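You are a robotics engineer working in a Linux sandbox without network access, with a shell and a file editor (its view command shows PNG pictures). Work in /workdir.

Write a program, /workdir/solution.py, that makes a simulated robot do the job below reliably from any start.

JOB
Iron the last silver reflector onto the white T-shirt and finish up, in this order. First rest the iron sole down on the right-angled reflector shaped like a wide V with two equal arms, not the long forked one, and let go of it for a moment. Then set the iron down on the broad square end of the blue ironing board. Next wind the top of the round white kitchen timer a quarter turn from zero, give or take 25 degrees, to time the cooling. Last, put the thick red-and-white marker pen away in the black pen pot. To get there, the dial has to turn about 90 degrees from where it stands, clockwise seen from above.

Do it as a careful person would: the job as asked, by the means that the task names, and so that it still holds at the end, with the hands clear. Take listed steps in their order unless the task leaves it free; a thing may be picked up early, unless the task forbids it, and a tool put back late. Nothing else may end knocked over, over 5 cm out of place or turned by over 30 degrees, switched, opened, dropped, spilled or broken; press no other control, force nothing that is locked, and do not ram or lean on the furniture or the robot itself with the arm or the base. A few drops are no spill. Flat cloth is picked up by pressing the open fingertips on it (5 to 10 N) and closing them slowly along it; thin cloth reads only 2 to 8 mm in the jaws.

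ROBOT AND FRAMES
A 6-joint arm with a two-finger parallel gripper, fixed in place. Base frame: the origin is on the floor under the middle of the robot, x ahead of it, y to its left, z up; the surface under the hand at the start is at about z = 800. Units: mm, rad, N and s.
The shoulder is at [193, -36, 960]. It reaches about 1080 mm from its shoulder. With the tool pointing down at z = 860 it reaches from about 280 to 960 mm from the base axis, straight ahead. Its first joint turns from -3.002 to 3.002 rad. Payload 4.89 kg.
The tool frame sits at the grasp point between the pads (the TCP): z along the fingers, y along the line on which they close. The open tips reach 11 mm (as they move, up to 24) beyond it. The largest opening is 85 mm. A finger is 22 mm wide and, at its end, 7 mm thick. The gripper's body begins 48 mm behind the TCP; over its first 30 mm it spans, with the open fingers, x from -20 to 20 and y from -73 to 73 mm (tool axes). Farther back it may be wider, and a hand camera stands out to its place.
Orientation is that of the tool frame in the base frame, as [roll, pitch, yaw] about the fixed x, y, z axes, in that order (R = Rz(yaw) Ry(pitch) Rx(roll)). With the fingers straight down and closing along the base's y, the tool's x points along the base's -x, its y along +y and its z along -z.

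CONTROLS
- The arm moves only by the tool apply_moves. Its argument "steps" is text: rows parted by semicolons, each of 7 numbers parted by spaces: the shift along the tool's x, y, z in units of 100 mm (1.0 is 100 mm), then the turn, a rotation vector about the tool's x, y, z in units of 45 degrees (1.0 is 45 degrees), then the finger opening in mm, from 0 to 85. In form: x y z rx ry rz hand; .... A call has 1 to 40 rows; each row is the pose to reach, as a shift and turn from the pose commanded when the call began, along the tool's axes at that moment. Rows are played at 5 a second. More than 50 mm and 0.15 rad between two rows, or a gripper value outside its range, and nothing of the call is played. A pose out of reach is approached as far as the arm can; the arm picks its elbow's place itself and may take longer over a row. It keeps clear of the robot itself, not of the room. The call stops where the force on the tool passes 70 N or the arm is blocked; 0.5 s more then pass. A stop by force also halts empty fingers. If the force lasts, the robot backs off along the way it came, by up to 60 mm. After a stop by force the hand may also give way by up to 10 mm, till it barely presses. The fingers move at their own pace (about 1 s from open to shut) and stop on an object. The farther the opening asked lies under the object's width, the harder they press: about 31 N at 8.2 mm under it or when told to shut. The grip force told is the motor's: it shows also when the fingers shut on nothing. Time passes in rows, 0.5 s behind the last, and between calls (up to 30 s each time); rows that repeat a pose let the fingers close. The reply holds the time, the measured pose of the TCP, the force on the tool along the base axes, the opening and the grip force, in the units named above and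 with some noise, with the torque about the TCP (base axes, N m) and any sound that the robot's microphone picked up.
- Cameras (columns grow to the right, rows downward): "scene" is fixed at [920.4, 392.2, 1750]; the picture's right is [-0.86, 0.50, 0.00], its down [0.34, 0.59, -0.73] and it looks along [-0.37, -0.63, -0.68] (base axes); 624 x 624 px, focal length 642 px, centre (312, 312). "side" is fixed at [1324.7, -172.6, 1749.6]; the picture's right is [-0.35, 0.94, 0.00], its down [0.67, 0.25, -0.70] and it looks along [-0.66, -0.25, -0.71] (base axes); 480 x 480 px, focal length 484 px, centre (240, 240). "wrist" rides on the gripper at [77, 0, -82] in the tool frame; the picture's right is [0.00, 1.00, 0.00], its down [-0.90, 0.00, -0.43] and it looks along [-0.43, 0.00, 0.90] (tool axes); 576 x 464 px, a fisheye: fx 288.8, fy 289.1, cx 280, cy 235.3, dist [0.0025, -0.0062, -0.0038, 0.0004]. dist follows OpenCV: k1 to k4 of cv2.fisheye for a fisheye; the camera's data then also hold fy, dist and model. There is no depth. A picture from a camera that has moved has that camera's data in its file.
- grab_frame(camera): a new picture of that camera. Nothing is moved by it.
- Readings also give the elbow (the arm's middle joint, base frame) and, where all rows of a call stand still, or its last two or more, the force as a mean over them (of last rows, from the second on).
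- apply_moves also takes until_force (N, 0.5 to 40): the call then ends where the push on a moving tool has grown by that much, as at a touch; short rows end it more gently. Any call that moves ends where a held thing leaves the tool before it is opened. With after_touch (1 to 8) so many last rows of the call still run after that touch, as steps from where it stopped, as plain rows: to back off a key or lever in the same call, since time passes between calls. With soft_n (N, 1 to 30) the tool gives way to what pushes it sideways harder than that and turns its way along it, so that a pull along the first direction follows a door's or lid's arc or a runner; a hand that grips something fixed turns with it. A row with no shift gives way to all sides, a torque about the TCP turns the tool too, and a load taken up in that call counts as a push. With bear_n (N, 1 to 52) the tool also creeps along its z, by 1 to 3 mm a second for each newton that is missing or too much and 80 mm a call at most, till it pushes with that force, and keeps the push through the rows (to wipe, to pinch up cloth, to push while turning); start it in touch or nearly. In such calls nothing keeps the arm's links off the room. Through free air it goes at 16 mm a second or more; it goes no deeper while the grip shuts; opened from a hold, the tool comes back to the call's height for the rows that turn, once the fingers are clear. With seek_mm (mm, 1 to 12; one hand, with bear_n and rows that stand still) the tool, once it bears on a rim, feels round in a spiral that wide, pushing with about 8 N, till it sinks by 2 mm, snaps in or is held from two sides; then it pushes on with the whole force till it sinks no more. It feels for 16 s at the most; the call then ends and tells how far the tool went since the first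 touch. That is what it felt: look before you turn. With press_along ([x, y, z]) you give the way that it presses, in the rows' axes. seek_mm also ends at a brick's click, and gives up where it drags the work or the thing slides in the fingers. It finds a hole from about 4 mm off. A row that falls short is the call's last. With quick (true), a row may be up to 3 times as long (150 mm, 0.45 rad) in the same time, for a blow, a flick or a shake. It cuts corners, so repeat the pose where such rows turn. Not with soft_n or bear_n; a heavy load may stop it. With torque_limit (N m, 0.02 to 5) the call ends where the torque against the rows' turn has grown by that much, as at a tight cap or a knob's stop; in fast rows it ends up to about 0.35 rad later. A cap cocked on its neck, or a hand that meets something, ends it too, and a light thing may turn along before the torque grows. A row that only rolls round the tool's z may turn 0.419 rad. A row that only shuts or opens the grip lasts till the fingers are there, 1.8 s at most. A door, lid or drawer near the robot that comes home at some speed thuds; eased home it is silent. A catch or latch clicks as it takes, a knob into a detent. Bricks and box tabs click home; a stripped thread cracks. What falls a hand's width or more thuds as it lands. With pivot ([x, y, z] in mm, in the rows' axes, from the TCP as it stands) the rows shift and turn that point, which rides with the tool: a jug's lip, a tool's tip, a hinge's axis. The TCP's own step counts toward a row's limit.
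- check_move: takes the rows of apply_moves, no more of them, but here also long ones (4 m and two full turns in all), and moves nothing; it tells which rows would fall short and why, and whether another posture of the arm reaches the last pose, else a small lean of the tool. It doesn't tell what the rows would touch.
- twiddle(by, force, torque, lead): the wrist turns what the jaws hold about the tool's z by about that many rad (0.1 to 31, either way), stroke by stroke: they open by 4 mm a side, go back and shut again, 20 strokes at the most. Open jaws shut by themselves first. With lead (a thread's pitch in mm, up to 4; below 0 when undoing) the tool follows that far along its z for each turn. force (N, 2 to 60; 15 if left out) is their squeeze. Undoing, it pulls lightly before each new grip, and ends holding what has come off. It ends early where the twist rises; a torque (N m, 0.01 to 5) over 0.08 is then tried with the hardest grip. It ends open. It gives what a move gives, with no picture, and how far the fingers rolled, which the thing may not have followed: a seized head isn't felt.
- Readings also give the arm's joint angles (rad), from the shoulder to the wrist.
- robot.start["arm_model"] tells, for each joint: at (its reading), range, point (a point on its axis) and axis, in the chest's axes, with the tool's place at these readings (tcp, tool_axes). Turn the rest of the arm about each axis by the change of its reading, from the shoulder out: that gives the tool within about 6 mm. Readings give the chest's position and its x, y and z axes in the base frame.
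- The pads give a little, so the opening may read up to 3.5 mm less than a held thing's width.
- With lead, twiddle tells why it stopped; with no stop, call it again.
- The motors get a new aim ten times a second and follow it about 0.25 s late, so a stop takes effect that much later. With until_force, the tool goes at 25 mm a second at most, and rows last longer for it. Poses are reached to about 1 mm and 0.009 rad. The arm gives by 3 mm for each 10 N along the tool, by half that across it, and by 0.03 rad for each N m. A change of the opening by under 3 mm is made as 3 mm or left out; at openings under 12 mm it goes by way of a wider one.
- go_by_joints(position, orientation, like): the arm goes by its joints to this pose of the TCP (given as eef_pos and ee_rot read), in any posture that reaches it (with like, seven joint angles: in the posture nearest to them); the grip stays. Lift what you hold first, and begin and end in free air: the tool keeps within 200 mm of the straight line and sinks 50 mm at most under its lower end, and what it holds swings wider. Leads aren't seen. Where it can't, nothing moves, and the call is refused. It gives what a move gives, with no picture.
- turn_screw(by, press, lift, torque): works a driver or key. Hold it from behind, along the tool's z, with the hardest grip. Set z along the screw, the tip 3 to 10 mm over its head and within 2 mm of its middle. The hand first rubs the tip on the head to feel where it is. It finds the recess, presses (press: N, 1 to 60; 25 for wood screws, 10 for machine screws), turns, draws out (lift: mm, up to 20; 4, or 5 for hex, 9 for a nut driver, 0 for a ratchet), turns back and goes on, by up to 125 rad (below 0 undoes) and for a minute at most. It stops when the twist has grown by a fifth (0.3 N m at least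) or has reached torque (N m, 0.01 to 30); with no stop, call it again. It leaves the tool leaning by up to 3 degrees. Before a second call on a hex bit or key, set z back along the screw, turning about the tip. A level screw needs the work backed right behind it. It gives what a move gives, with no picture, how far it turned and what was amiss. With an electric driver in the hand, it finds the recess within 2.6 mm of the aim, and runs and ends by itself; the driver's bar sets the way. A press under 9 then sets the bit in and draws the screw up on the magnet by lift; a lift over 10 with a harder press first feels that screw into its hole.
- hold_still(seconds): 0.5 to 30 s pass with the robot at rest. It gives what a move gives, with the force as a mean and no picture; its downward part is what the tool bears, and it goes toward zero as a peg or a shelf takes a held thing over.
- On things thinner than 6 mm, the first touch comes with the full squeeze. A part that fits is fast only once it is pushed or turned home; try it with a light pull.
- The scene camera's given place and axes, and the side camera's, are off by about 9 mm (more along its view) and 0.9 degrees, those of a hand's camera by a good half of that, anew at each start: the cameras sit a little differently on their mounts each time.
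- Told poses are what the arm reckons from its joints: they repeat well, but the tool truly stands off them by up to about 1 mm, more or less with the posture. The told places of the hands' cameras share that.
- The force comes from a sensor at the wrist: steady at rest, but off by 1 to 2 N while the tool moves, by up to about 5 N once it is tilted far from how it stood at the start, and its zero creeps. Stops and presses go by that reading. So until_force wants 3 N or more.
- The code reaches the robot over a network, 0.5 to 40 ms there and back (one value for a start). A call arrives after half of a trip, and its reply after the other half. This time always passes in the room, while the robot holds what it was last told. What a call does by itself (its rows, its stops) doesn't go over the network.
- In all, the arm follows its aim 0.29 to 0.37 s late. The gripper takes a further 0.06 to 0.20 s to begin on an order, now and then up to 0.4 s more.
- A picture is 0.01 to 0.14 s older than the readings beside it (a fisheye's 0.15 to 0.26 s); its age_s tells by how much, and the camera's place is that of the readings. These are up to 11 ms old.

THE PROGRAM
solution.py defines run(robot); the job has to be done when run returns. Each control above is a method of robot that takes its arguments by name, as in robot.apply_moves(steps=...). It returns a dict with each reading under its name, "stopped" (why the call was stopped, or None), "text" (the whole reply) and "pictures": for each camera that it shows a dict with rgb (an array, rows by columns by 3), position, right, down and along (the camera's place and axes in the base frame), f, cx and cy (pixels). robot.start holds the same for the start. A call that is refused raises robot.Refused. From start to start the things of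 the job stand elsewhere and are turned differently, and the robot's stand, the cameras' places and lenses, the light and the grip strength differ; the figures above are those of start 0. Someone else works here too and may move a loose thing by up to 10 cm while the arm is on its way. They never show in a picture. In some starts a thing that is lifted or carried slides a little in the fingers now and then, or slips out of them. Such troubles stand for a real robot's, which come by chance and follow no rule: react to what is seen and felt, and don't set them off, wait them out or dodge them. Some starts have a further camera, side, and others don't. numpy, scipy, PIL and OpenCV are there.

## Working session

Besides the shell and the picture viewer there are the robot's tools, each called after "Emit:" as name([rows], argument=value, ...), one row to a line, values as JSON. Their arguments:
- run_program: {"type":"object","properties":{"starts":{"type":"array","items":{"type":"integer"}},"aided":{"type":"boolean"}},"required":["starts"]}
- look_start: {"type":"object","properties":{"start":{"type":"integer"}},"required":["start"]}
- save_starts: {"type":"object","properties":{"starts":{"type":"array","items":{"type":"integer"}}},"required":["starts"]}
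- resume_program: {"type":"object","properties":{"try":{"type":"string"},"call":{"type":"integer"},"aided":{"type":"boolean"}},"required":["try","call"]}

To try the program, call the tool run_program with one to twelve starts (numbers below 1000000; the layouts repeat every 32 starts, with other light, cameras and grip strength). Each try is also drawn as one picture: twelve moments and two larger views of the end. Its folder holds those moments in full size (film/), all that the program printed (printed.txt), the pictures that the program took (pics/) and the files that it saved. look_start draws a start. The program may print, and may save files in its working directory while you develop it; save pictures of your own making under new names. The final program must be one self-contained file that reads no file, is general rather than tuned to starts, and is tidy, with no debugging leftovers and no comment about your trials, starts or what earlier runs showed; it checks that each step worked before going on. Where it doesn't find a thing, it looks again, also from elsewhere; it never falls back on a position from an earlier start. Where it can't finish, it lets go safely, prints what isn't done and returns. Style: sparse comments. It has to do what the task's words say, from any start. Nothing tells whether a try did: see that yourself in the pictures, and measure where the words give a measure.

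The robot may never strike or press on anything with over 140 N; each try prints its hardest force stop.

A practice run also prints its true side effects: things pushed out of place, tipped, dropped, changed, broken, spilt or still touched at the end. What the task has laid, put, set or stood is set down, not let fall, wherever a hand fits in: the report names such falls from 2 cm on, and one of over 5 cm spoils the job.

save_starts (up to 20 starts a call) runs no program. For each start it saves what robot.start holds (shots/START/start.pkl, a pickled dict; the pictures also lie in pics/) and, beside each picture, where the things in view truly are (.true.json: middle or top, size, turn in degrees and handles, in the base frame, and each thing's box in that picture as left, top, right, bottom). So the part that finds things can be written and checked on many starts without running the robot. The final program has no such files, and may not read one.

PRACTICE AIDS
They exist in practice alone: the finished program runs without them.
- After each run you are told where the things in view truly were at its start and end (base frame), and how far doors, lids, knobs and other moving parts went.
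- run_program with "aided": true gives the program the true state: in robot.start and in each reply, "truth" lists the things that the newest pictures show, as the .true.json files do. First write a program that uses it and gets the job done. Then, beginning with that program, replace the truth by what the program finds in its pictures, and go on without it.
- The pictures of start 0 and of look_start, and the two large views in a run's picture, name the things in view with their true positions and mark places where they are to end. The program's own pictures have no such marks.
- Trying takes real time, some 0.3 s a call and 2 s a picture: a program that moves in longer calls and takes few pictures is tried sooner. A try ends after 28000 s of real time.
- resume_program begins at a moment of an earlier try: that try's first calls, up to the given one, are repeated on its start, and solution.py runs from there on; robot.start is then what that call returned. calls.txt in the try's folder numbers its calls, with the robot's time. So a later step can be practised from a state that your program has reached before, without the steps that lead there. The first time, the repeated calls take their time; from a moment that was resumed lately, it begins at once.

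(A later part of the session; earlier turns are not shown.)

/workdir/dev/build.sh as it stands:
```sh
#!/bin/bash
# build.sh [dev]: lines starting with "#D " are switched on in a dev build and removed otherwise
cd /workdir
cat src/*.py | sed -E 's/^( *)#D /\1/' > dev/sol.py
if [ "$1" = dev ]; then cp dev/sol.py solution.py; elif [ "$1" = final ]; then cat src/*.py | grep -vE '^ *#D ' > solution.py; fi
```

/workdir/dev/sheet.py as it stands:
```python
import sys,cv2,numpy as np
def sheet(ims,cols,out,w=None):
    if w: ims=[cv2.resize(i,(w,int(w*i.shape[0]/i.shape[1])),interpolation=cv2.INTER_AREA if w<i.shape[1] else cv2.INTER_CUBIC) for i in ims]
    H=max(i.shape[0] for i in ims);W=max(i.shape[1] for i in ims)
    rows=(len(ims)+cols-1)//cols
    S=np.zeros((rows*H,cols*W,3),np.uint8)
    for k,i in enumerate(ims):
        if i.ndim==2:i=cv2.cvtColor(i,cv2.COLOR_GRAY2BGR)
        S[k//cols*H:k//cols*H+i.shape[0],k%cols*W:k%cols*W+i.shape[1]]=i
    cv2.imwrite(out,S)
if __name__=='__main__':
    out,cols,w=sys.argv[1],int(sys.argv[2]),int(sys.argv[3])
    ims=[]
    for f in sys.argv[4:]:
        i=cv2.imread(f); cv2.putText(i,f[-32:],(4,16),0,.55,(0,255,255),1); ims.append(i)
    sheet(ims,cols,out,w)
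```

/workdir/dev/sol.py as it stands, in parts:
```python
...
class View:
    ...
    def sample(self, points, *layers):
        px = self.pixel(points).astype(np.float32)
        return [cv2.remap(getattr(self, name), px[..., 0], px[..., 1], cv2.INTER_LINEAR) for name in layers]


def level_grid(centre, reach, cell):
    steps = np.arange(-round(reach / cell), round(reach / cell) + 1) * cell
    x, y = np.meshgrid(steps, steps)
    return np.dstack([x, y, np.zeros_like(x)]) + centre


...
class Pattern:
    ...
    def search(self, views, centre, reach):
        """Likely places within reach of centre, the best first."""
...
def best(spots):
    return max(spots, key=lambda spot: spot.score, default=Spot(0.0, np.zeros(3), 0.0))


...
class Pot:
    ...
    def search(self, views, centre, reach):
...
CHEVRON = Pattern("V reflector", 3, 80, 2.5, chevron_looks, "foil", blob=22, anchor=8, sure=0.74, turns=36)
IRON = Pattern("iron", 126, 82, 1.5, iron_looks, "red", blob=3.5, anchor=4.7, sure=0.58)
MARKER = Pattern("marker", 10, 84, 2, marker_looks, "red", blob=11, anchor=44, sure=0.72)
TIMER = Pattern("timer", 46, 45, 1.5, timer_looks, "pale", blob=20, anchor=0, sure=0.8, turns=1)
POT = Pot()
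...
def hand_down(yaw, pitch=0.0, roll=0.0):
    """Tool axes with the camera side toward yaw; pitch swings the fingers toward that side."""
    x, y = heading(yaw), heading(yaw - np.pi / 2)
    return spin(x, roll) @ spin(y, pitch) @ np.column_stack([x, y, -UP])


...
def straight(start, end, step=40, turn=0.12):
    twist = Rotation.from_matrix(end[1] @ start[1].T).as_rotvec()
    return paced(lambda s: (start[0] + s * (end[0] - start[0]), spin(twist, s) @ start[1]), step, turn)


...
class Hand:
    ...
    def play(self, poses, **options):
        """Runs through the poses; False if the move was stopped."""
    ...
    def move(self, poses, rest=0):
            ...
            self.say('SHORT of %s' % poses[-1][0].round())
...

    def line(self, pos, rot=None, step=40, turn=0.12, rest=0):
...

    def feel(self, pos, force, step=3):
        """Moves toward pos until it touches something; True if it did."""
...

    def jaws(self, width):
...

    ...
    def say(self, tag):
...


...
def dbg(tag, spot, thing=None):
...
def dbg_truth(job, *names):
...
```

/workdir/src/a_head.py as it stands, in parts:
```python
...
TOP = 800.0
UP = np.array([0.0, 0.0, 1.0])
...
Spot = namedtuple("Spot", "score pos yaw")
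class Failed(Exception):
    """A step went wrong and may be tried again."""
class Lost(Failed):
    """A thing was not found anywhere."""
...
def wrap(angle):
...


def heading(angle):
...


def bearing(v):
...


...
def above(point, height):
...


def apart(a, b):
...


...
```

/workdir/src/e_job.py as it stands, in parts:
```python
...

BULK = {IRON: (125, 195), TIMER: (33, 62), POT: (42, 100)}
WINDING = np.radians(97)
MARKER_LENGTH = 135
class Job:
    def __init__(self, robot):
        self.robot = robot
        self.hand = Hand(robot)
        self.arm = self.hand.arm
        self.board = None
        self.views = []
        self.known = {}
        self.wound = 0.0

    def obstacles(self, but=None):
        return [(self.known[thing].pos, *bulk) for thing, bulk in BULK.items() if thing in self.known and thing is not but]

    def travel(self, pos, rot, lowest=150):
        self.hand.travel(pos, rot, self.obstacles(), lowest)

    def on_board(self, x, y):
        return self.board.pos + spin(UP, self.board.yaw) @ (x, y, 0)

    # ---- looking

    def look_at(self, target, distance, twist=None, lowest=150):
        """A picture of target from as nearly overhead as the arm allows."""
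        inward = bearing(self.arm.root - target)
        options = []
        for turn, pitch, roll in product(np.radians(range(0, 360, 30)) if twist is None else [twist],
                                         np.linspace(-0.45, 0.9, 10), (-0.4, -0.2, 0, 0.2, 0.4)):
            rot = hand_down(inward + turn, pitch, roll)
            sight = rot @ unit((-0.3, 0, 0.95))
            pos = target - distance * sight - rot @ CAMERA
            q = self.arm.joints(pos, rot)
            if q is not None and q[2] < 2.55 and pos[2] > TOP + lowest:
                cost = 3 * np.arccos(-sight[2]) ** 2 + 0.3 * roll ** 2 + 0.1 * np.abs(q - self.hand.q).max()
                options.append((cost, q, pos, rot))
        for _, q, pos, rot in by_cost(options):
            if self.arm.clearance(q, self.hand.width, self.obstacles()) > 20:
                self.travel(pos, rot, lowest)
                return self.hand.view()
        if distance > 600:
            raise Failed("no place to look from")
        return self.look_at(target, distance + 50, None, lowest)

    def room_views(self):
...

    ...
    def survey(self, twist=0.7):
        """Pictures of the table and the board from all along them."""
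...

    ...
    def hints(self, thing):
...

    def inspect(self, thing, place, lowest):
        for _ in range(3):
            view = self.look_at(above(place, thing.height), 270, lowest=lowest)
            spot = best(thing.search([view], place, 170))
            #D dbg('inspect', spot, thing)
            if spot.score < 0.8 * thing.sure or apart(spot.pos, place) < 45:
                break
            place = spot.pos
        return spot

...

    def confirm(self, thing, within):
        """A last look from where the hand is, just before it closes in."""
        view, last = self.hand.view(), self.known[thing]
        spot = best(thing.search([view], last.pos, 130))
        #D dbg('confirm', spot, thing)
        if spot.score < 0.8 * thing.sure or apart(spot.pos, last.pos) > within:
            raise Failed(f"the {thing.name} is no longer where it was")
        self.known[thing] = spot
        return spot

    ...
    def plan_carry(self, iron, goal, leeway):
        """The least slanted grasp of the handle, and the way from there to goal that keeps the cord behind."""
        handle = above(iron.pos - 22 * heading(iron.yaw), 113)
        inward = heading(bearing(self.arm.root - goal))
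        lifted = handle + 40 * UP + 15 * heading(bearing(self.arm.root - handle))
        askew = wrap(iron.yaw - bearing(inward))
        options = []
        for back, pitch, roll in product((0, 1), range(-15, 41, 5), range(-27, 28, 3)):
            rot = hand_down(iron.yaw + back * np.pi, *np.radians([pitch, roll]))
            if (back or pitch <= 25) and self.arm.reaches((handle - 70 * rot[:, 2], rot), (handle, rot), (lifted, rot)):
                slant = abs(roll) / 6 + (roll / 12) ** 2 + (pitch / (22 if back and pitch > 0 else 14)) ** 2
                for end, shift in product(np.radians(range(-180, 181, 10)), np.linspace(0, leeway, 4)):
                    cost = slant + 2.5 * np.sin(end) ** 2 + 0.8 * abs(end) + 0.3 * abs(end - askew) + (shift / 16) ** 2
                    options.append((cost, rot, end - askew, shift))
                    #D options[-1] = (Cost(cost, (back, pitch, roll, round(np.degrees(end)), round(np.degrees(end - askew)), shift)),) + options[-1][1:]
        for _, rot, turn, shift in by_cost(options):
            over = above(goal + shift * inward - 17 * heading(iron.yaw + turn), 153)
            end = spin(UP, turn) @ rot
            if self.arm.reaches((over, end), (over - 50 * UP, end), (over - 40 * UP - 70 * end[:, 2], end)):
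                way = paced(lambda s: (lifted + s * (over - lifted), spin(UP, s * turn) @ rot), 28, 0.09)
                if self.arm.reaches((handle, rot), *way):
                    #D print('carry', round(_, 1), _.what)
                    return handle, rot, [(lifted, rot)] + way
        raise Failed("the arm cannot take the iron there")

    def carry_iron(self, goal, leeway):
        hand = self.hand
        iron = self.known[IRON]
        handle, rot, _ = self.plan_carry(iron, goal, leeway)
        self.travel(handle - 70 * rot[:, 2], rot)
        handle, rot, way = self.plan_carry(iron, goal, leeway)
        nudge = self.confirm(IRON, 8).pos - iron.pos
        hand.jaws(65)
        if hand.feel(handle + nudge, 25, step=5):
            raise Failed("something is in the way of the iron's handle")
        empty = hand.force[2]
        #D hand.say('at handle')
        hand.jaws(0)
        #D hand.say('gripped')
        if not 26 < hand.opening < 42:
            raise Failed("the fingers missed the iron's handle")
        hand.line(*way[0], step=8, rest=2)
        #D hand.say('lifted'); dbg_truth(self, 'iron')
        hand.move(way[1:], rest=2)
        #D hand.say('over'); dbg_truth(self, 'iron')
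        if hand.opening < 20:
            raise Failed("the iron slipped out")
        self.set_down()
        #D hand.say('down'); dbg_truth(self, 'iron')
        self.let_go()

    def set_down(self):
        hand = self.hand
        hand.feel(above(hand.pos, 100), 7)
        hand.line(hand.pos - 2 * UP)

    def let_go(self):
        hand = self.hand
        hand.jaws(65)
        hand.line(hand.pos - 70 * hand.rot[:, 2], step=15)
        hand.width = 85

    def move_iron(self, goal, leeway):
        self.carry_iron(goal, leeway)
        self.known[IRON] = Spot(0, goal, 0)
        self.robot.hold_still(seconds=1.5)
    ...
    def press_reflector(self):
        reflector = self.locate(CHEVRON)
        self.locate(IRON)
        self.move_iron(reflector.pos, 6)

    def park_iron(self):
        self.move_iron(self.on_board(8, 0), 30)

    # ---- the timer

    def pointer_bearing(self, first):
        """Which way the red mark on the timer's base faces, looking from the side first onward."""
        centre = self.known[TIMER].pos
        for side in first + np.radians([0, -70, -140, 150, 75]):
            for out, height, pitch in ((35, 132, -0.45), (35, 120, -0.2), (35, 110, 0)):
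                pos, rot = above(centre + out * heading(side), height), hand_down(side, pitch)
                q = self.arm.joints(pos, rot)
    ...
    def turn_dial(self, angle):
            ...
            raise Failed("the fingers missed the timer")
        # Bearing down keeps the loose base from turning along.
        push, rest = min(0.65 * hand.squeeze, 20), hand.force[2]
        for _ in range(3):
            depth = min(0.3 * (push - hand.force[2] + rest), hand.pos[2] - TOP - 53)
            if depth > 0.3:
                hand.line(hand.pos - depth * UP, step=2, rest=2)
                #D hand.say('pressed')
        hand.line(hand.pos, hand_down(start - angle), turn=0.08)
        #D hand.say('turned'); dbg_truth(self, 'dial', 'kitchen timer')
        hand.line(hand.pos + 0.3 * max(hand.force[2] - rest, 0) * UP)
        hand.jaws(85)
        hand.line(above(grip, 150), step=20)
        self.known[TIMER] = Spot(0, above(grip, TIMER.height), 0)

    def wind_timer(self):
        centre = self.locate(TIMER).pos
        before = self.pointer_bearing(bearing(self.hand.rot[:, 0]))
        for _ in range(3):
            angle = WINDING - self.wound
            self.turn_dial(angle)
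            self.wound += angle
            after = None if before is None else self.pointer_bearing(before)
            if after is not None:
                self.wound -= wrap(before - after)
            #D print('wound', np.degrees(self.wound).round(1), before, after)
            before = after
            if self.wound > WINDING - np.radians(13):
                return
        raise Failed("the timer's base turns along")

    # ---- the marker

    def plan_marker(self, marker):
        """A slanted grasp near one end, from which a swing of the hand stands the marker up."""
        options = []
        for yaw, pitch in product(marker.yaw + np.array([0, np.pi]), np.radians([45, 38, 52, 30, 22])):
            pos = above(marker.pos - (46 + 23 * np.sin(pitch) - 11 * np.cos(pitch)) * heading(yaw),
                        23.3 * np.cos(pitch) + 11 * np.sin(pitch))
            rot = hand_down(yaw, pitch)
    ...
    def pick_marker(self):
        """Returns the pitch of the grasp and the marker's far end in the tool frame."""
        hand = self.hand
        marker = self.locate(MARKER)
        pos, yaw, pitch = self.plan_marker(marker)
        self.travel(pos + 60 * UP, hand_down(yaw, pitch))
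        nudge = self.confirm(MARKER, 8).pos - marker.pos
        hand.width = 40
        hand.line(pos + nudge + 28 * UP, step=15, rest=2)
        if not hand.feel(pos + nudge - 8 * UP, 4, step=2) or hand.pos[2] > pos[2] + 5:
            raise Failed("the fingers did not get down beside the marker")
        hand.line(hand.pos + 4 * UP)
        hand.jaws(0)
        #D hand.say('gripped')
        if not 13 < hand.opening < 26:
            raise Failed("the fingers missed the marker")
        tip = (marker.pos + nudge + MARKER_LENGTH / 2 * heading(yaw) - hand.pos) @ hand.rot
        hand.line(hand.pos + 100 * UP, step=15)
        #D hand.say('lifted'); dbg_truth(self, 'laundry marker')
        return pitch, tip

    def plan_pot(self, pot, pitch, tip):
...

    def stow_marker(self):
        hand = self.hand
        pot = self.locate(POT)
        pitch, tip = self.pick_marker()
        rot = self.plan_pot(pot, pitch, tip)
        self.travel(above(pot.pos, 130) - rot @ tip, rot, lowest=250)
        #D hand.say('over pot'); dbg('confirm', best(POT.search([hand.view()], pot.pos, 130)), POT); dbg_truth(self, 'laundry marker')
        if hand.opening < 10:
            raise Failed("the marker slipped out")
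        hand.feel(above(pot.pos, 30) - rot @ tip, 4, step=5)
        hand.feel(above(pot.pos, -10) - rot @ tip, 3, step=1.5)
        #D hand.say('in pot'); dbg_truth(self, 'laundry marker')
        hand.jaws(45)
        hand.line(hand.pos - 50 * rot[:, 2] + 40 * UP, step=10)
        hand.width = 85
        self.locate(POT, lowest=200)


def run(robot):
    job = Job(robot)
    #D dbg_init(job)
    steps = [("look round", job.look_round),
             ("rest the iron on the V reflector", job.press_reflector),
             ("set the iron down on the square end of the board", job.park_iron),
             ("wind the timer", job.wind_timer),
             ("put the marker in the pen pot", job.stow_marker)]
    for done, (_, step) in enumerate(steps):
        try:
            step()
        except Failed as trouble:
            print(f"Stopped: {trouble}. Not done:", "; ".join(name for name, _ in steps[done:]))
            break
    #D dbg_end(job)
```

Emit:
run_program(starts=[0,3,18], aided=true)

```text
start 0: the program ran to its end; ended at 100 s after 39 calls; force stops 0; side effects: iron was let fall 2 cm into its place; picture: runs/010_start0/film.png
truly, at the start (base frame, mm): iron middle [925.0, -274.0, 872.0], turned 24.0 degrees; chevron reflector middle [485.0, -668.0, 803.0], its own corners [[492.0, -623.0, 804.0], [439.0, -676.0, 805.0], [510.0, -694.0, 802.0], [510.0, -694.0, 802.0]], 100% lying open; ironing board square end top [354.0, -877.0, 800.0], turned -135.0 degrees; dial middle [363.0, -184.0, 848.0], turned to 0.0 degrees (shut 0.0, open 355.0); laundry marker middle [617.0, -117.0, 809.0], turned -59.0 degrees; pen pot middle [178.0, -459.0, 849.0], turned 161.0 degrees
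truly, at the end (base frame, mm): iron middle [485.0, -650.0, 874.0], turned 124.0 degrees; chevron reflector middle [484.0, -668.0, 801.0], its own corners [[492.0, -623.0, 801.0], [439.0, -676.0, 802.0], [510.0, -694.0, 801.0], [510.0, -694.0, 801.0]], 100% lying open; ironing board square end top [354.0, -877.0, 800.0], turned -135.0 degrees; dial middle [363.0, -184.0, 848.0], turned to 0.0 degrees (shut 0.0, open 355.0); laundry marker middle [617.0, -117.0, 809.0], turned -59.0 degrees; pen pot middle [178.0, -459.0, 849.0], turned 161.0 degrees; iron power slider middle [453.0, -603.0, 929.0], slid to 13.0 (shut 0.0, open 13.0); iron heat dial middle [497.0, -667.0, 870.0], turned to 200.0 degrees (shut 0.0, open 270.0); forked reflector middle [645.0, -648.0, 802.0], its own corners [[627.0, -605.0, 802.0], [627.0, -605.0, 802.0], [641.0, -706.0, 802.0], [682.0, -599.0, 802.0]], 100% lying open; wavy reflector middle [633.0, -577.0, 802.0], its own corners [[671.0, -548.0, 802.0], [587.0, -608.0, 802.0], [592.0, -610.0, 802.0], [672.0, -581.0, 802.0]], 100% lying open; drop-shaped reflector middle [628.0, -544.0, 802.0], its own corners [[636.0, -529.0, 802.0], [598.0, -543.0, 802.0], [632.0, -561.0, 802.0], [658.0, -543.0, 802.0]], 100% lying open; t-shirt middle [645.0, -618.0, 779.0], its own corners [[706.0, -256.0, 803.0], [294.0, -685.0, 803.0], [608.0, -898.0, 598.0], [925.0, -582.0, 597.0]], 72% lying open
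truly, parts that move: dial turns from 0 (shut) to 355 (open) degrees: 0 at the start, 0 to 0 on the way, 0 at the end; iron power slider slides from 0 (shut) to 13 (open) mm: 13 at the start, 13 to 13 on the way, 13 at the end; iron heat dial turns from 0 (shut) to 270 (open) degrees: 200 at the start, 200 to 200 on the way, 200 at the end
#2 board0 ironing board square end 0.79 [ 370. -874.] -135 err [16.4  3. ] -0
calib 622 0.51 [ 1.84 -0.14  6.59 -0.   -0.    0.  ]
#7 board ironing board square end 0.78 [ 344. -868.] -137 err [-10.3   9.3] -2
#7 hint iron 0.80 [ 926. -272.] 23 err [0.8 2.1] -1
#7 hint dial 0.89 [ 364. -181.] 4 err [0.9 2.8] 0
#7 hint pen pot 0.50 [ 178. -457.] 0 err [-0.3  1.9] -0
#8 inspect chevron reflector 0.91 [ 487. -669.] -45 err [ 1.8 -0.8] -0
#9 inspect iron 0.88 [ 926. -273.] 24 err [0.9 0.6] -0
carry 0.6 (0, 5, 0, 0, 99, np.float64(0.0))
carry 0.6 (0, 5, 0, 0, 99, np.float64(0.0))
#10 confirm iron 0.88 [ 925. -274.] 24 err [0.3 0.1] -0
at handle t 59.7 [ 906.4 -281.5  915.3] F [2.7 4.4 5. ] T [-0.26, 0.24, -0.11] open 65.3 0.1 
gripped t 61.7 [ 905.8 -282.9  917.5] F [2.34 1.26 7.81] T [-0.02, 0.34, -0.43] open 33.3 30.9 
lifted t 63.9 [ 891.9 -278.1  947.1] F [  0.4   -0.79 -11.58] T [-0.01, 0.0, -0.03] open 32.8 30.4 
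      true iron [910.0, -268.0, 899.0] 25.0 2 [823.0, 974.0]
over t 70.2 [ 496.3 -683.7  952.6] F [  1.68  -0.69 -11.44] T [0.07, 0.12, -0.05] open 32.8 30.6 
      true iron [484.0, -670.0, 897.0] 123.0 5 [814.0, 981.0]
STOP t 72.8 [ 496.4 -684.2  930.6] F [  0.9  -0.4 -10.2] T [0.07, -0.03, -0.03] open 32.8 31.4 stopped in row 11: the force on the tool changed by as much as was asked; the commanded pose now lies on the row's line, as far along as the tool got
down t 73.7 [ 496.2 -684.   930.5] F [ 1.4 -0.7 -7.8] T [0.11, -0.06, -0.05] open 32.8 30.6 
      true iron [484.0, -668.0, 876.0] 123.0 3 [799.0, 954.0]
#14 inspect iron 0.93 [ 487. -654.] 126 err [0.9 0.4] 0
carry 0.3 (1, 10, 0, 0, -18, np.float64(0.0))
carry 0.3 (1, 10, 0, 0, -18, np.float64(0.0))
#15 confirm iron 0.89 [ 485. -653.] 126 err [-0.7  1.1] -0
at handle t 95.8 [ 498.5 -669.9  913.1] F [-0.4 -0.1  1.5] T [0.04, -0.04, 0.02] open 65.3 0.0 
gripped t 97.8 [ 498.6 -670.   912.8] F [-0.01  0.4   0.68] T [-0.04, -0.08, 0.03] open 32.5 30.5 
STOP t 99.7 [ 491.7 -659.4  953.7] F [-0.1  -0.31  0.62] T [0.1, 0.05, 0.02] open 0.0 1.1 stopped in row 9: the held thing left the tool; the commanded pose is now the measured one
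SHORT of [ 492. -659.  953.] t 99.7 [ 491.7 -659.4  953.7] F [-0.1  -0.31  0.62] T [0.1, 0.05, 0.02] open 0.0 1.1 stopped in row 9: the held thing left the tool; the commanded pose is now the measured one
Stopped: a move was cut short. Not done: set the iron down on the square end of the board; wind the timer; put the marker in the pen pot

start 3: the program ran to its end; ended at 244 s after 102 calls; force stops 0; side effects: none; picture: runs/010_start3/film.png
truly, at the start (base frame, mm): iron middle [892.0, 349.0, 873.0], turned -41.0 degrees; chevron reflector middle [765.0, -80.0, 803.0], its own corners [[739.0, -42.0, 804.0], [739.0, -118.0, 805.0], [801.0, -80.0, 802.0], [801.0, -80.0, 802.0]], 100% lying open; ironing board square end top [820.0, -320.0, 800.0], turned -90.0 degrees; dial middle [361.0, -27.0, 848.0], turned to 0.0 degrees (shut 0.0, open 355.0); laundry marker middle [483.0, 151.0, 809.0], turned -84.0 degrees; pen pot middle [508.0, -324.0, 849.0], turned 168.0 degrees; kitchen timer middle [361.0, -27.0, 817.0], turned 5.0 degrees
truly, at the end (base frame, mm): iron middle [802.0, -321.0, 872.0], turned 157.0 degrees; chevron reflector middle [765.0, -80.0, 802.0], its own corners [[738.0, -43.0, 804.0], [738.0, -118.0, 802.0], [801.0, -80.0, 802.0], [801.0, -80.0, 802.0]], 100% lying open; ironing board square end top [820.0, -320.0, 800.0], turned -90.0 degrees; dial middle [364.0, -24.0, 848.0], turned to 89.8 degrees (shut 0.0, open 355.0); laundry marker middle [505.0, -326.0, 872.0], turned 53.0 degrees; pen pot middle [508.0, -324.0, 849.0], turned 168.0 degrees; iron power slider middle [750.0, -298.0, 927.0], slid to 13.0 (shut 0.0, open 13.0); iron heat dial middle [821.0, -329.0, 868.0], turned to 200.0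 degrees (shut 0.0, open 270.0); kitchen timer middle [364.0, -24.0, 817.0], turned 3.0 degrees
truly, parts that move: dial turns from 0 (shut) to 355 (open) degrees: 0 at the start, 0 to 96.3 on the way, 89.8 at the end; iron heat dial turns from 0 (shut) to 270 (open) degrees: 200 at the start, 200 to 200 on the way, 200 at the end; iron power slider slides from 0 (shut) to 13 (open) mm: 13 at the start, 13 to 13 on the way, 13 at the end
365. -23.] 1 err [4.3 3.7] 0
centred t 165.9 [363.5 -24.4 859.2] F [0.13 0.03 1.35] T [-0.02, 0.01, 0.01] open 62.1 18.3 
gripped t 173.5 [363.6 -24.3 859.3] F [-0.42 -0.48  0.77] T [0.03, -0.01, 0.01] open 61.5 23.3 
      true dial [363.0, -24.0, 848.0] 0.1
      true kitchen timer [363.0, -24.0, 817.0] 5.0 0 [800.0, 835.0]
pressed t 175.2 [363.9 -24.7 859. ] F [-1.96  0.82 11.51] T [-0.13, 0.28, 0.0] open 61.5 23.7 
pressed t 176.4 [364.1 -24.9 858.8] F [-3.12  1.43 14.69] T [-0.08, 0.24, 0.01] open 61.5 24.2 
pressed t 177.7 [364.2 -24.9 858.7] F [-4.12  2.13 17.97] T [0.11, 0.02, -0.02] open 61.5 24.1 
turned t 183.8 [364.5 -25.  858.2] F [-3.   1.6 19. ] T [0.13, 0.17, 0.06] open 61.5 23.6 
      true dial [365.0, -25.0, 848.0] 96.3
      true kitchen timer [365.0, -25.0, 817.0] 3.0 0 [800.0, 834.0]
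pointer 276 0.19 -3
#28 side dial 0.00 [364. -25.] 0 err [-0.5 -0.9] 0
wound 93.5 4.81658118226162 4.7553850494414265
#29 inspect pen pot 0.42 [ 507. -325.] 0 err [-1.3 -1.4] -0
#30 inspect laundry marker 0.90 [485. 151.] -84 err [ 1.5 -0.4] -0
marker plan [ 0.55 -1.47  0.79]
#31 confirm laundry marker 0.86 [484. 150.] -84 err [ 1.  -1.1] -0
STOP t 213.8 [478.7 204.6 823.7] F [ 0.4 -1.8  0.5] T [0.19, 0.05, -0.04] open 40.5 0.1 stopped in row 17: the force on the tool changed by as much as was asked; the commanded pose now lies on the row's line, as far along as the tool got
gripped t 216.5 [478.5 204.5 827.9] F [ 0.66 -2.19 -0.75] T [0.13, 0.06, -0.06] open 16.8 24.0 
lifted t 218.9 [478.2 204.5 927.2] F [ 0.3 -2.  -1. ] T [0.1, 0.02, -0.03] open 16.8 24.1 
      true laundry marker [482.0, 151.0, 908.0] -84.0 0 [899.0, 917.0]
over pot t 225.8 [ 502.6 -342.1 1053.3] F [0.87 0.27 0.82] T [-0.17, 0.13, 0.09] open 16.8 24.1 
#33 confirm pen pot 0.38 [ 510. -324.] 0 err [1.7 0.1] -0
      true laundry marker [507.0, -324.0, 1000.0] -40.0 90 [932.0, 1067.0]
STOP t 235.4 [ 501.2 -342.1  925.2] F [0.8 0.9 2. ] T [-0.24, 0.12, 0.04] open 16.8 24.0 stopped in row 21: the force on the tool changed by as much as was asked; the commanded pose now lies on the row's line, as far along as the tool got
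in pot t 235.4 [ 501.2 -342.1  925.2] F [0.8 0.9 2. ] T [-0.24, 0.12, 0.04] open 16.8 24.0 stopped in row 21: the force on the tool changed by as much as was asked; the commanded pose now lies on the row's line, as far along as the tool got
      true laundry marker [505.0, -324.0, 872.0] -43.0 90 [804.0, 939.0]
#36 inspect pen pot 0.39 [ 505. -325.] 0 err [-2.8 -1.4] -0

start 18: the program ran to its end; ended at 251 s after 104 calls; force stops 0; side effects: none; picture: runs/010_start18/film.png
truly, at the start (base frame, mm): iron middle [997.0, -339.0, 872.0], turned 61.0 degrees; chevron reflector middle [520.0, -633.0, 803.0], its own corners [[528.0, -587.0, 804.0], [475.0, -641.0, 805.0], [546.0, -659.0, 802.0], [546.0, -659.0, 802.0]], 100% lying open; ironing board square end top [389.0, -841.0, 800.0], turned -135.0 degrees; dial middle [491.0, -81.0, 848.0], turned to 0.0 degrees (shut 0.0, open 355.0); laundry marker middle [600.0, -102.0, 809.0], turned 34.0 degrees; pen pot middle [28.0, -573.0, 849.0], turned 169.0 degrees
truly, at the end (base frame, mm): iron middle [384.0, -837.0, 872.0], turned 112.0 degrees; chevron reflector middle [520.0, -633.0, 802.0], its own corners [[528.0, -587.0, 804.0], [474.0, -641.0, 802.0], [546.0, -658.0, 802.0], [546.0, -658.0, 802.0]], 100% lying open; ironing board square end top [389.0, -841.0, 800.0], turned -135.0 degrees; dial middle [489.0, -82.0, 848.0], turned to 87.5 degrees (shut 0.0, open 355.0); laundry marker middle [13.0, -565.0, 874.0], turned 179.0 degrees; pen pot middle [27.0, -574.0, 849.0], turned 169.0 degrees; pencil middle [-113.0, -849.0, 804.0], turned -126.0 degrees; ruler middle [-170.0, -820.0, 801.0], turned -139.0 degrees; lint roller middle [-240.0, -750.0, 826.0], turned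 -123.0 degrees
truly, parts that move: dial turns from 0 (shut) to 355 (open) degrees: 0 at the start, 0 to 92.9 on the way, 87.5 at the end; iron power slider slides from 0 (shut) to 13 (open) mm: 13 at the start, 13 to 13 on the way, 13 at the end; iron heat dial turns from 0 (shut) to 270 (open) degrees: 200 at the start, 200 to 200 on the way, 200 at the end
01] open 61.7 20.2 
turned t 164.6 [491.2 -82.3 858.3] F [ 0.8 -1.5  9.8] T [0.07, -0.09, 0.01] open 61.7 20.8 
      true dial [491.0, -82.0, 848.0] 82.4
      true kitchen timer [491.0, -82.0, 817.0] 139.0 0 [800.0, 835.0]
pointer 65 0.17 -15
#25 side dial 0.00 [491. -82.] 0 err [ 1.2 -0.3] 0
wound 82.5 1.1278391231255773 0.8752063031082064
#26 confirm dial 0.85 [488. -83.] 4 err [-2.5 -1.4] 0
centred t 184.5 [488.6 -83.4 859.3] F [-0.14 -0.55  0.59] T [0.09, 0.04, 0.01] open 61.7 19.9 
gripped t 192.2 [489.2 -82.5 859. ] F [-0.11 -0.54  1.  ] T [0.04, -0.12, 0.03] open 61.2 20.6 
      true dial [488.0, -83.0, 848.0] 79.8
      true kitchen timer [488.0, -83.0, 817.0] 140.0 0 [800.0, 835.0]
pressed t 193.9 [489.3 -82.6 858.9] F [-2.25  0.57 10.98] T [-0.04, 0.06, 0.05] open 61.2 20.4 
pressed t 195.2 [489.4 -82.7 858.7] F [-2.52  1.07 13.37] T [-0.04, -0.21, 0.01] open 61.2 20.3 
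pressed t 196.5 [489.5 -82.7 858.6] F [-2.32  0.89 12.96] T [0.15, 0.32, 0.0] open 61.2 20.6 
turned t 198.0 [490.  -82.6 858.3] F [-2.5  0.4 11.1] T [0.02, -0.21, 0.04] open 61.2 20.9 
      true dial [489.0, -83.0, 848.0] 92.9
      true kitchen timer [489.0, -83.0, 817.0] 138.0 0 [800.0, 834.0]
pointer 50 0.17 0
#29 side dial 0.00 [491. -84.] 0 err [ 1.5 -1.9] 0
wound 96.6 0.8752063031082064 0.8679334252285182
#30 inspect pen pot 0.37 [  26. -576.] 0 err [-2.4 -2.7] -0
#31 inspect laundry marker 0.91 [ 600. -103.] 33 err [ 0.  -1.3] -1
marker plan [0.66 3.73 0.79]
#32 confirm laundry marker 0.90 [ 598. -103.] 33 err [-1.7 -1.5] -1
STOP t 236.1 [643.6 -73.6 824.3] F [-2.8 -0.5  1.5] T [0.02, -0.33, 0.1] open 40.1 0.0 stopped in row 18: the force on the tool changed by as much as was asked; the commanded pose now lies on the row's line, as far along as the tool got
gripped t 238.9 [643.4 -73.6 828.3] F [-2.5  -0.66  0.51] T [0.08, -0.34, 0.08] open 19.9 20.7 
lifted t 241.4 [643.7 -73.3 927.9] F [-2.2 -0.2 -0.2] T [-0.01, -0.24, 0.09] open 19.9 20.1 
      true laundry marker [600.0, -102.0, 909.0] 34.0 1 [899.0, 918.0]
STOP t 251.1 [  41.8 -566.4 1051.3] F [-2.29 -0.51  0.65] T [0.05, -0.31, 0.08] open 0.0 16.9 stopped in row 3: the held thing left the tool; the commanded pose is now the measured one
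SHORT of [  42. -567. 1052.] t 251.1 [  41.8 -566.4 1051.3] F [-2.29 -0.51  0.65] T [0.05, -0.31, 0.08] open 0.0 16.9 stopped in row 3: the held thing left the tool; the commanded pose is now the measured one
Stopped: a move was cut short. Not done: put the marker in the pen pot
```

```bash
cd /workdir && ls runs/010_start0/pics runs/010_start0/film | head -60; python3 dev/sheet.py pics/sv.png 4 480 $(ls runs/010_start0/pics/*wrist.png | tail -7); cut -c1-150 runs/010_start0/calls.txt | tail -22
```

```text
runs/010_start0/film:
00_0s.png
01_0s.png
02_12s.png
03_21s.png
04_45s.png
05_50s.png
06_62s.png
07_70s.png
08_76s.png
09_84s.png
10_96s.png
11_100s.png

runs/010_start0/pics:
000_scene.json
000_scene.png
000_side.json
000_side.png
000_wrist.json
000_wrist.png
001_scene.json
001_scene.png
002_side.json
002_side.png
005_wrist.json
005_wrist.png
008_wrist.json
008_wrist.png
010_wrist.json
010_wrist.png
013_wrist.json
013_wrist.png
015_wrist.json
015_wrist.png
018_wrist.json
018_wrist.png
021_wrist.json
021_wrist.png
023_wrist.json
023_wrist.png
030_wrist.json
030_wrist.png
033_wrist.json
033_wrist.png
036_wrist.json
036_wrist.png
043_wrist.json
043_wrist.png
046_wrist.json
046_wrist.png
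18 54.5 s grab_frame
19 56.3 s apply_moves
20 59.7 s apply_moves
21 61.7 s apply_moves
22 63.9 s apply_moves
23 63.9 s grab_frame
24 70.2 s apply_moves
25 70.2 s grab_frame
26 72.8 s apply_moves
27 73.7 s apply_moves
28 73.7 s grab_frame
29 75.5 s apply_moves
30 77.3 s apply_moves
31 79.3 s hold_still
32 84.2 s apply_moves
33 84.2 s grab_frame
34 90.2 s apply_moves
35 90.6 s grab_frame
36 92.3 s apply_moves
37 95.8 s apply_moves
38 97.8 s apply_moves
39 99.7 s apply_moves
```

View /workdir/pics/sv.png

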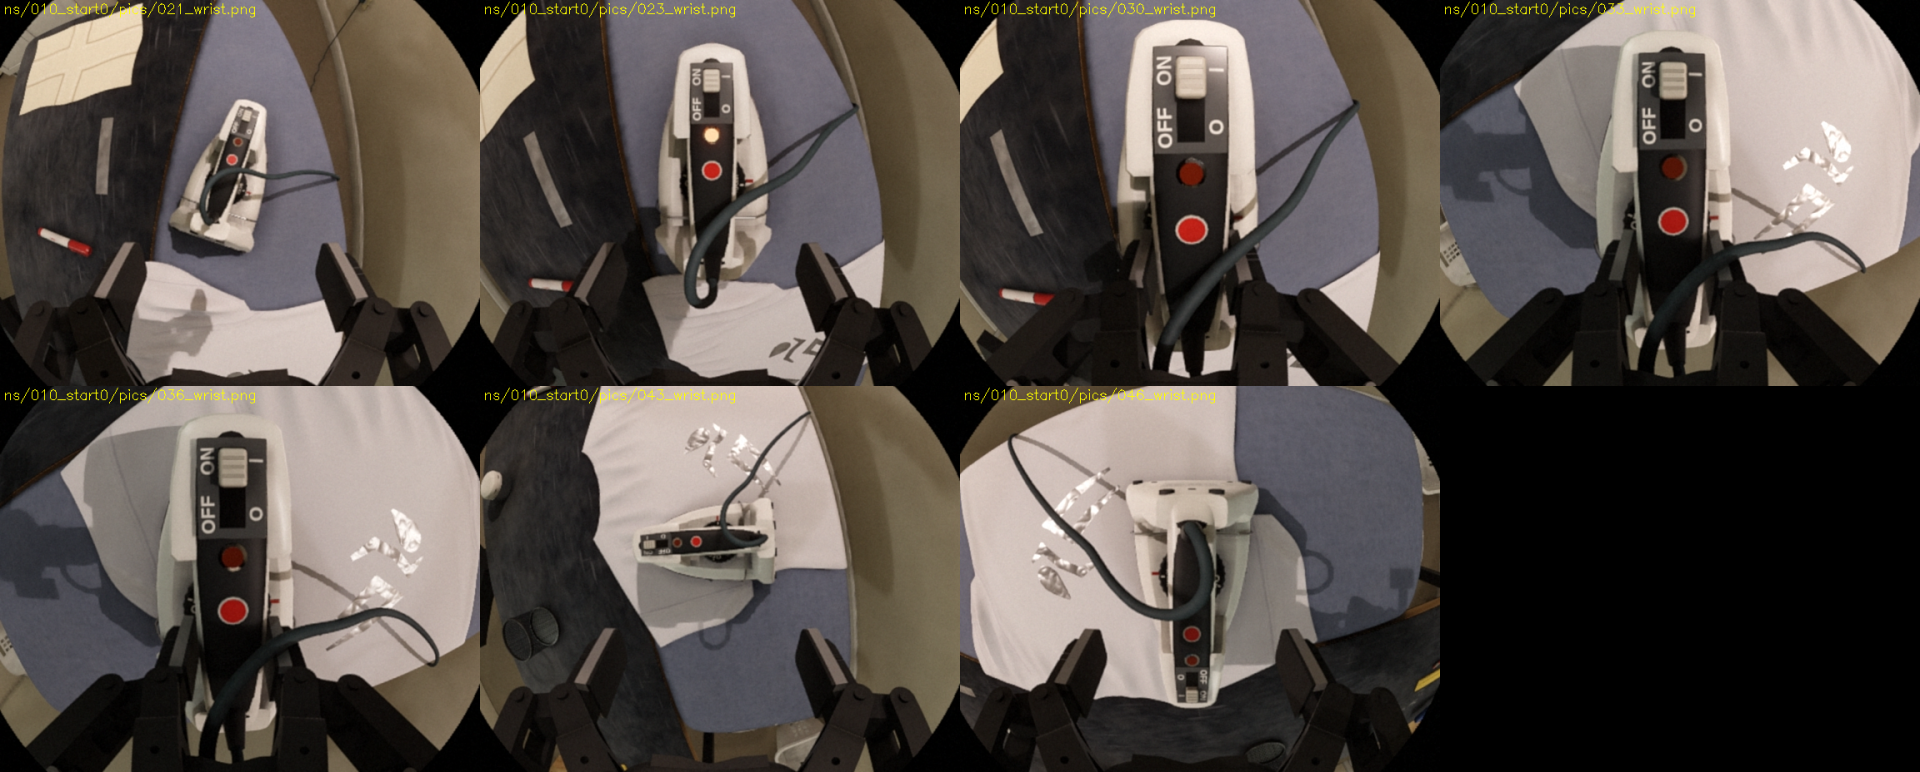

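```bash
cd /workdir && python3 dev/sheet.py pics/sv.png 4 440 $(ls runs/010_start3/pics/*wrist.png | tail -6 | sed -n '1p;3p;5p;6p')
```

```text
(no output)
```

View /workdir/pics/sv.png

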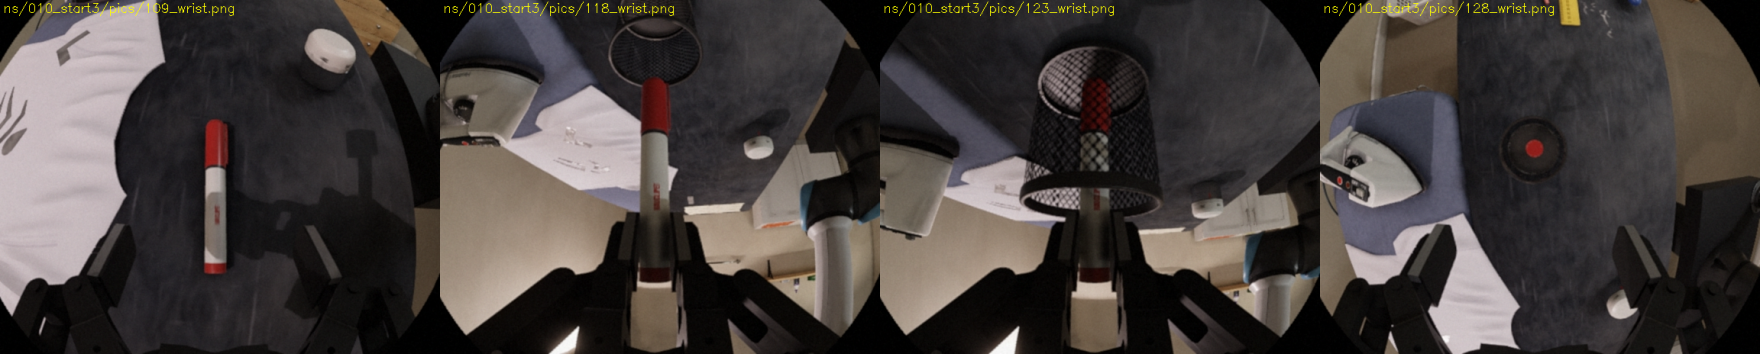

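```bash
cd /workdir && cat > dev/ed.py <<'E'
def edit(path, *pairs):
    path='/workdir/src/'+path; s=open(path).read()
    for a,b in pairs:
        if isinstance(a,tuple):
            i=s.index(a[0]); j=s.index(a[1],i) if a[1] else len(s); s=s[:i]+b+s[j:]
        else:
            assert s.count(a)==1,(s.count(a),a); s=s.replace(a,b)
    open(path,'w').write(s)
E
cd dev && python3 - <<'E'
from ed import edit
edit('e_job.py',
('''        self.wound = 0.0
''','''        self.rested = None
        self.wound, self.pointer = 0.0, None
        self.held = self.grasp = None
'''),
(("    def inspect(self","    def confirm("),'''    def inspect(self, thing, place):
        """A close look at a place, and others from aside as long as the thing is in doubt."""
        inward = bearing(self.arm.root - place)
        for aside, angle in ((0, 0), (0, 0), (70, 1.4), (70, -1.4)):
            view = self.look_at(above(place + aside * heading(inward + angle), thing.height), 270)
            spot = best(thing.search([view], place, 170))
            #D dbg('inspect', spot, thing)
            if spot.score > thing.sure and apart(spot.pos, place) < 60:
                return spot
            if spot.score < 0.6 * thing.sure:
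                return None
            if spot.score > 0.85 * thing.sure:
                place = spot.pos
        return None

    def places_to_try(self, thing):
        if thing in self.known:
            yield self.known[thing].pos
        if thing not in self.seen:
            yield from (hint.pos for hint in self.hints(thing)[:1])
        for twist in (-0.7, 1.5):
            self.views = self.survey(twist) + self.room_views()
            yield from (hint.pos for hint in self.hints(thing)[:3])

    def locate(self, thing):
        """Where a close look finds the thing now."""
        for place in self.places_to_try(thing):
            spot = self.inspect(thing, place)
            if spot:
                self.known[thing] = spot
                self.seen.add(thing)
                return spot
        raise Lost(f"the {thing.name} was not found")

'''),
("        self.known = {}\n","        self.known, self.seen = {}, set()\n"),
(("    def carry_iron(","    # ---- the timer"),'''    def carry_iron(self, goal, leeway):
        hand = self.hand
        iron = self.known[IRON]
        handle, rot, way = self.plan_carry(iron, goal, leeway)
        self.travel(handle - 70 * rot[:, 2], rot)
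        handle += self.confirm(IRON, 8).pos - iron.pos
        hand.width = 65
        if hand.feel(handle, 25, step=5):
            raise Failed("something is in the way of the iron's handle")
        hand.line(handle)
        #D hand.say('at handle')
        hand.jaws(0)
        #D hand.say('gripped')
        if not 26 < hand.opening < 42:
            raise Failed("the fingers missed the iron's handle")
        self.held = IRON
        hand.line(*way[0], step=8, rest=2)
        #D hand.say('lifted'); dbg_truth(self, 'iron')
        self.check_grip()
        hand.move(way[1:], rest=2)
        #D hand.say('over'); dbg_truth(self, 'iron')
        self.check_grip()
        self.lower_iron()
        #D hand.say('down'); dbg_truth(self, 'iron')
        self.check_grip()
        self.let_go()

    def lower_iron(self):
        """Down until the board bears all of its weight."""
        hand = self.hand
        unloaded = hand.force[2] + IRON_WEIGHT
        hand.feel(above(hand.pos, 104), 8)
        for _ in range(8):
            if hand.force[2] > unloaded or hand.opening < 20 or hand.pos[2] < TOP + 106:
                break
            hand.line(hand.pos - 2.5 * UP, rest=2)

    def move_iron(self, goal, leeway):
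        if not self.known[IRON].score:
            self.locate(IRON)
        self.carry_iron(goal, leeway)
        self.robot.hold_still(seconds=1.5)
        if apart(self.locate(IRON).pos, goal) > leeway + 22:
            raise Failed("the iron does not stand where it should")

    def press_reflector(self):
        if CHEVRON not in self.known:
            self.locate(CHEVRON)
            self.locate(IRON)
        self.move_iron(self.known[CHEVRON].pos, 6)
        self.rested = self.known[IRON].pos

    def park_iron(self):
        self.move_iron(self.on_board(8, 0), 30)
        if apart(self.locate(CHEVRON).pos, self.rested) > 40:
            self.press_reflector()
            raise Failed("the reflector was not under the iron")

'''),
("handle = above(iron.pos - 22 * heading(iron.yaw), 113)","handle = above(iron.pos - 22 * heading(iron.yaw), 111)"),
("lifted = handle + 40 * UP","lifted = handle + 42 * UP"),
("WINDING = ","IRON_WEIGHT = 12\nWINDING = "),
("    # ---- looking\n",'''    def check_grip(self):
        if self.hand.opening < 13:
            raise Failed(f"the {self.held.name} slipped out")

    def let_go(self):
        hand = self.hand
        if self.held:
            self.known[self.held] = Spot(0, hand.pos, 0)
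        self.held = None
        hand.jaws(np.clip(hand.opening + 28, 45, 85))
        #D dbg_truth(self, 'iron', 'laundry marker')
        back = hand.pos - 70 * hand.rot[:, 2], hand.rot
        hand.play(straight((hand.pos, hand.rot), back, step=15))
        hand.width = 85

    def recover(self):
        """Frees the hand after a mishap, setting down whatever it still holds."""
        hand = self.hand
        if self.held is IRON and hand.opening > 13:
            self.lower_iron()
        elif self.held is MARKER and hand.opening > 13:
            self.travel(self.grasp[0] + 40 * UP, self.grasp[1], lowest=250)
            hand.feel(self.grasp[0], 5)
        if self.held or hand.width < 85 or hand.pos[2] < TOP + 110:
            self.let_go()
        if IRON in self.known:
            self.known[IRON] = self.known[IRON]._replace(score=0)

    def attempt(self, step, tries=7):
        for left in reversed(range(tries)):
            try:
                return step()
            except Failed as trouble:
                print(f"Trouble: {trouble}.")
                self.recover()
                if isinstance(trouble, Lost) or not left:
                    raise

    # ---- looking
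'''),
(("        hand.line(hand.pos, hand_down(start - angle), turn=0.08)","        #D hand.say('turned')"),'''        hand.play(straight((hand.pos, hand.rot), (hand.pos - angle * UP, hand_down(start - angle)), turn=0.08))
        self.wound += wrap(start - bearing(hand.rot[:, 0]))
'''),
(("    def wind_timer(","    # ---- the marker"),'''    def wind_timer(self):
        self.locate(TIMER)
        before = self.pointer_bearing(bearing(self.hand.rot[:, 0]))
        for _ in range(3):
            if self.wound > WINDING - np.radians(13):
                return
            self.turn_dial(WINDING - self.wound)
            after = None if before is None else self.pointer_bearing(before)
            if after is not None:
                self.wound -= wrap(before - after)
            #D print('wound', np.degrees(self.wound).round(1), before, after)
            before = after
        raise Failed("the timer's base turns along")

'''),
("        self.wound, self.pointer = 0.0, None\n","        self.wound = 0.0\n"),
("        hand.line(hand.pos + 4 * UP)\n","        hand.line(hand.pos + 1.5 * UP)\n"),
("        tip = (marker.pos + nudge","        self.held, self.grasp = MARKER, (hand.pos, hand.rot)\n        tip = (marker.pos + nudge"),
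(("    def stow_marker(","def run("),'''    def marker_in_pot(self):
        """Whether two views agree on a red end standing out of the pot."""
        pot = self.locate(POT)
        aside = pot.pos + 150 * heading(bearing(self.on_board(-400, 0) - pot.pos))
        views = self.hand.view(), self.look_at(aside, 270, lowest=190)
        grid = np.vstack([level_grid(above(pot.pos, z), 60, 2) for z in (115, 123, 131, 139)])
        red = np.min([view.sample(grid, "red")[0] for view in views], axis=0)
        #D print('in pot', (red > 0.1).sum())
        return (red > 0.1).sum() > 30

    def stow_marker(self):
        hand = self.hand
        if self.grasp and self.marker_in_pot():
            return
        pot = self.known[POT] if self.grasp else self.locate(POT)
        pitch, tip = self.pick_marker()
        for _ in range(3):
            self.check_grip()
            rot = self.plan_pot(pot, pitch, tip)
            self.travel(above(pot.pos, 130) - rot @ tip, rot, lowest=250)
            self.check_grip()
            seen = best(POT.search([hand.view()], pot.pos, 130))
            #D hand.say('over pot'); dbg('confirm', seen, POT); dbg_truth(self, 'laundry marker')
            if seen.score > 0.8 * POT.sure and apart(seen.pos, pot.pos) < 12:
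                break
            pot = self.locate(POT)
        else:
            raise Failed("the pen pot is not under the marker")
        if not hand.feel(above(pot.pos, 30) - rot @ tip, 4, step=5):
            hand.feel(above(pot.pos, -6) - rot @ tip, 3, step=1.5)
        #D hand.say('in pot'); dbg_truth(self, 'laundry marker')
        self.check_grip()
        if (hand.pos + rot @ tip)[2] > TOP + 40:
            raise Failed("the marker did not go into the pen pot")
        self.let_go()
        if not self.marker_in_pot():
            raise Failed("the marker is not in the pen pot")


'''),
("            step()\n        except Failed as trouble:\n            print(f\"Stopped","            job.attempt(step)\n        except Failed as trouble:\n            print(f\"Stopped"),
("POT: (42, 100)","POT: (45, 140)"),
('''        inward = bearing(self.arm.root - target)
''','''        inward = bearing(self.arm.root - target)
        lowest = 250 if self.held else lowest
'''),
)
E
cd .. && dev/build.sh dev && python3 -c "import solution"
cat > dev/brief.sh <<'E'
#!/bin/bash
# brief.sh RUNPREFIX [grep pattern]
for d in /workdir/runs/$1*; do echo "== $(basename $d)"; grep -E "${2:-Trouble|Stopped|left the tool|SHORT|Error|wound|^in pot [0-9]}" $d/printed.txt | cut -c1-${3:-170}; done
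E
chmod +x dev/brief.sh
cat >> src/z_debug.py <<'E'
#D     print(' ' * 2600)
E
dev/build.sh dev
```

```text
(no output)
```

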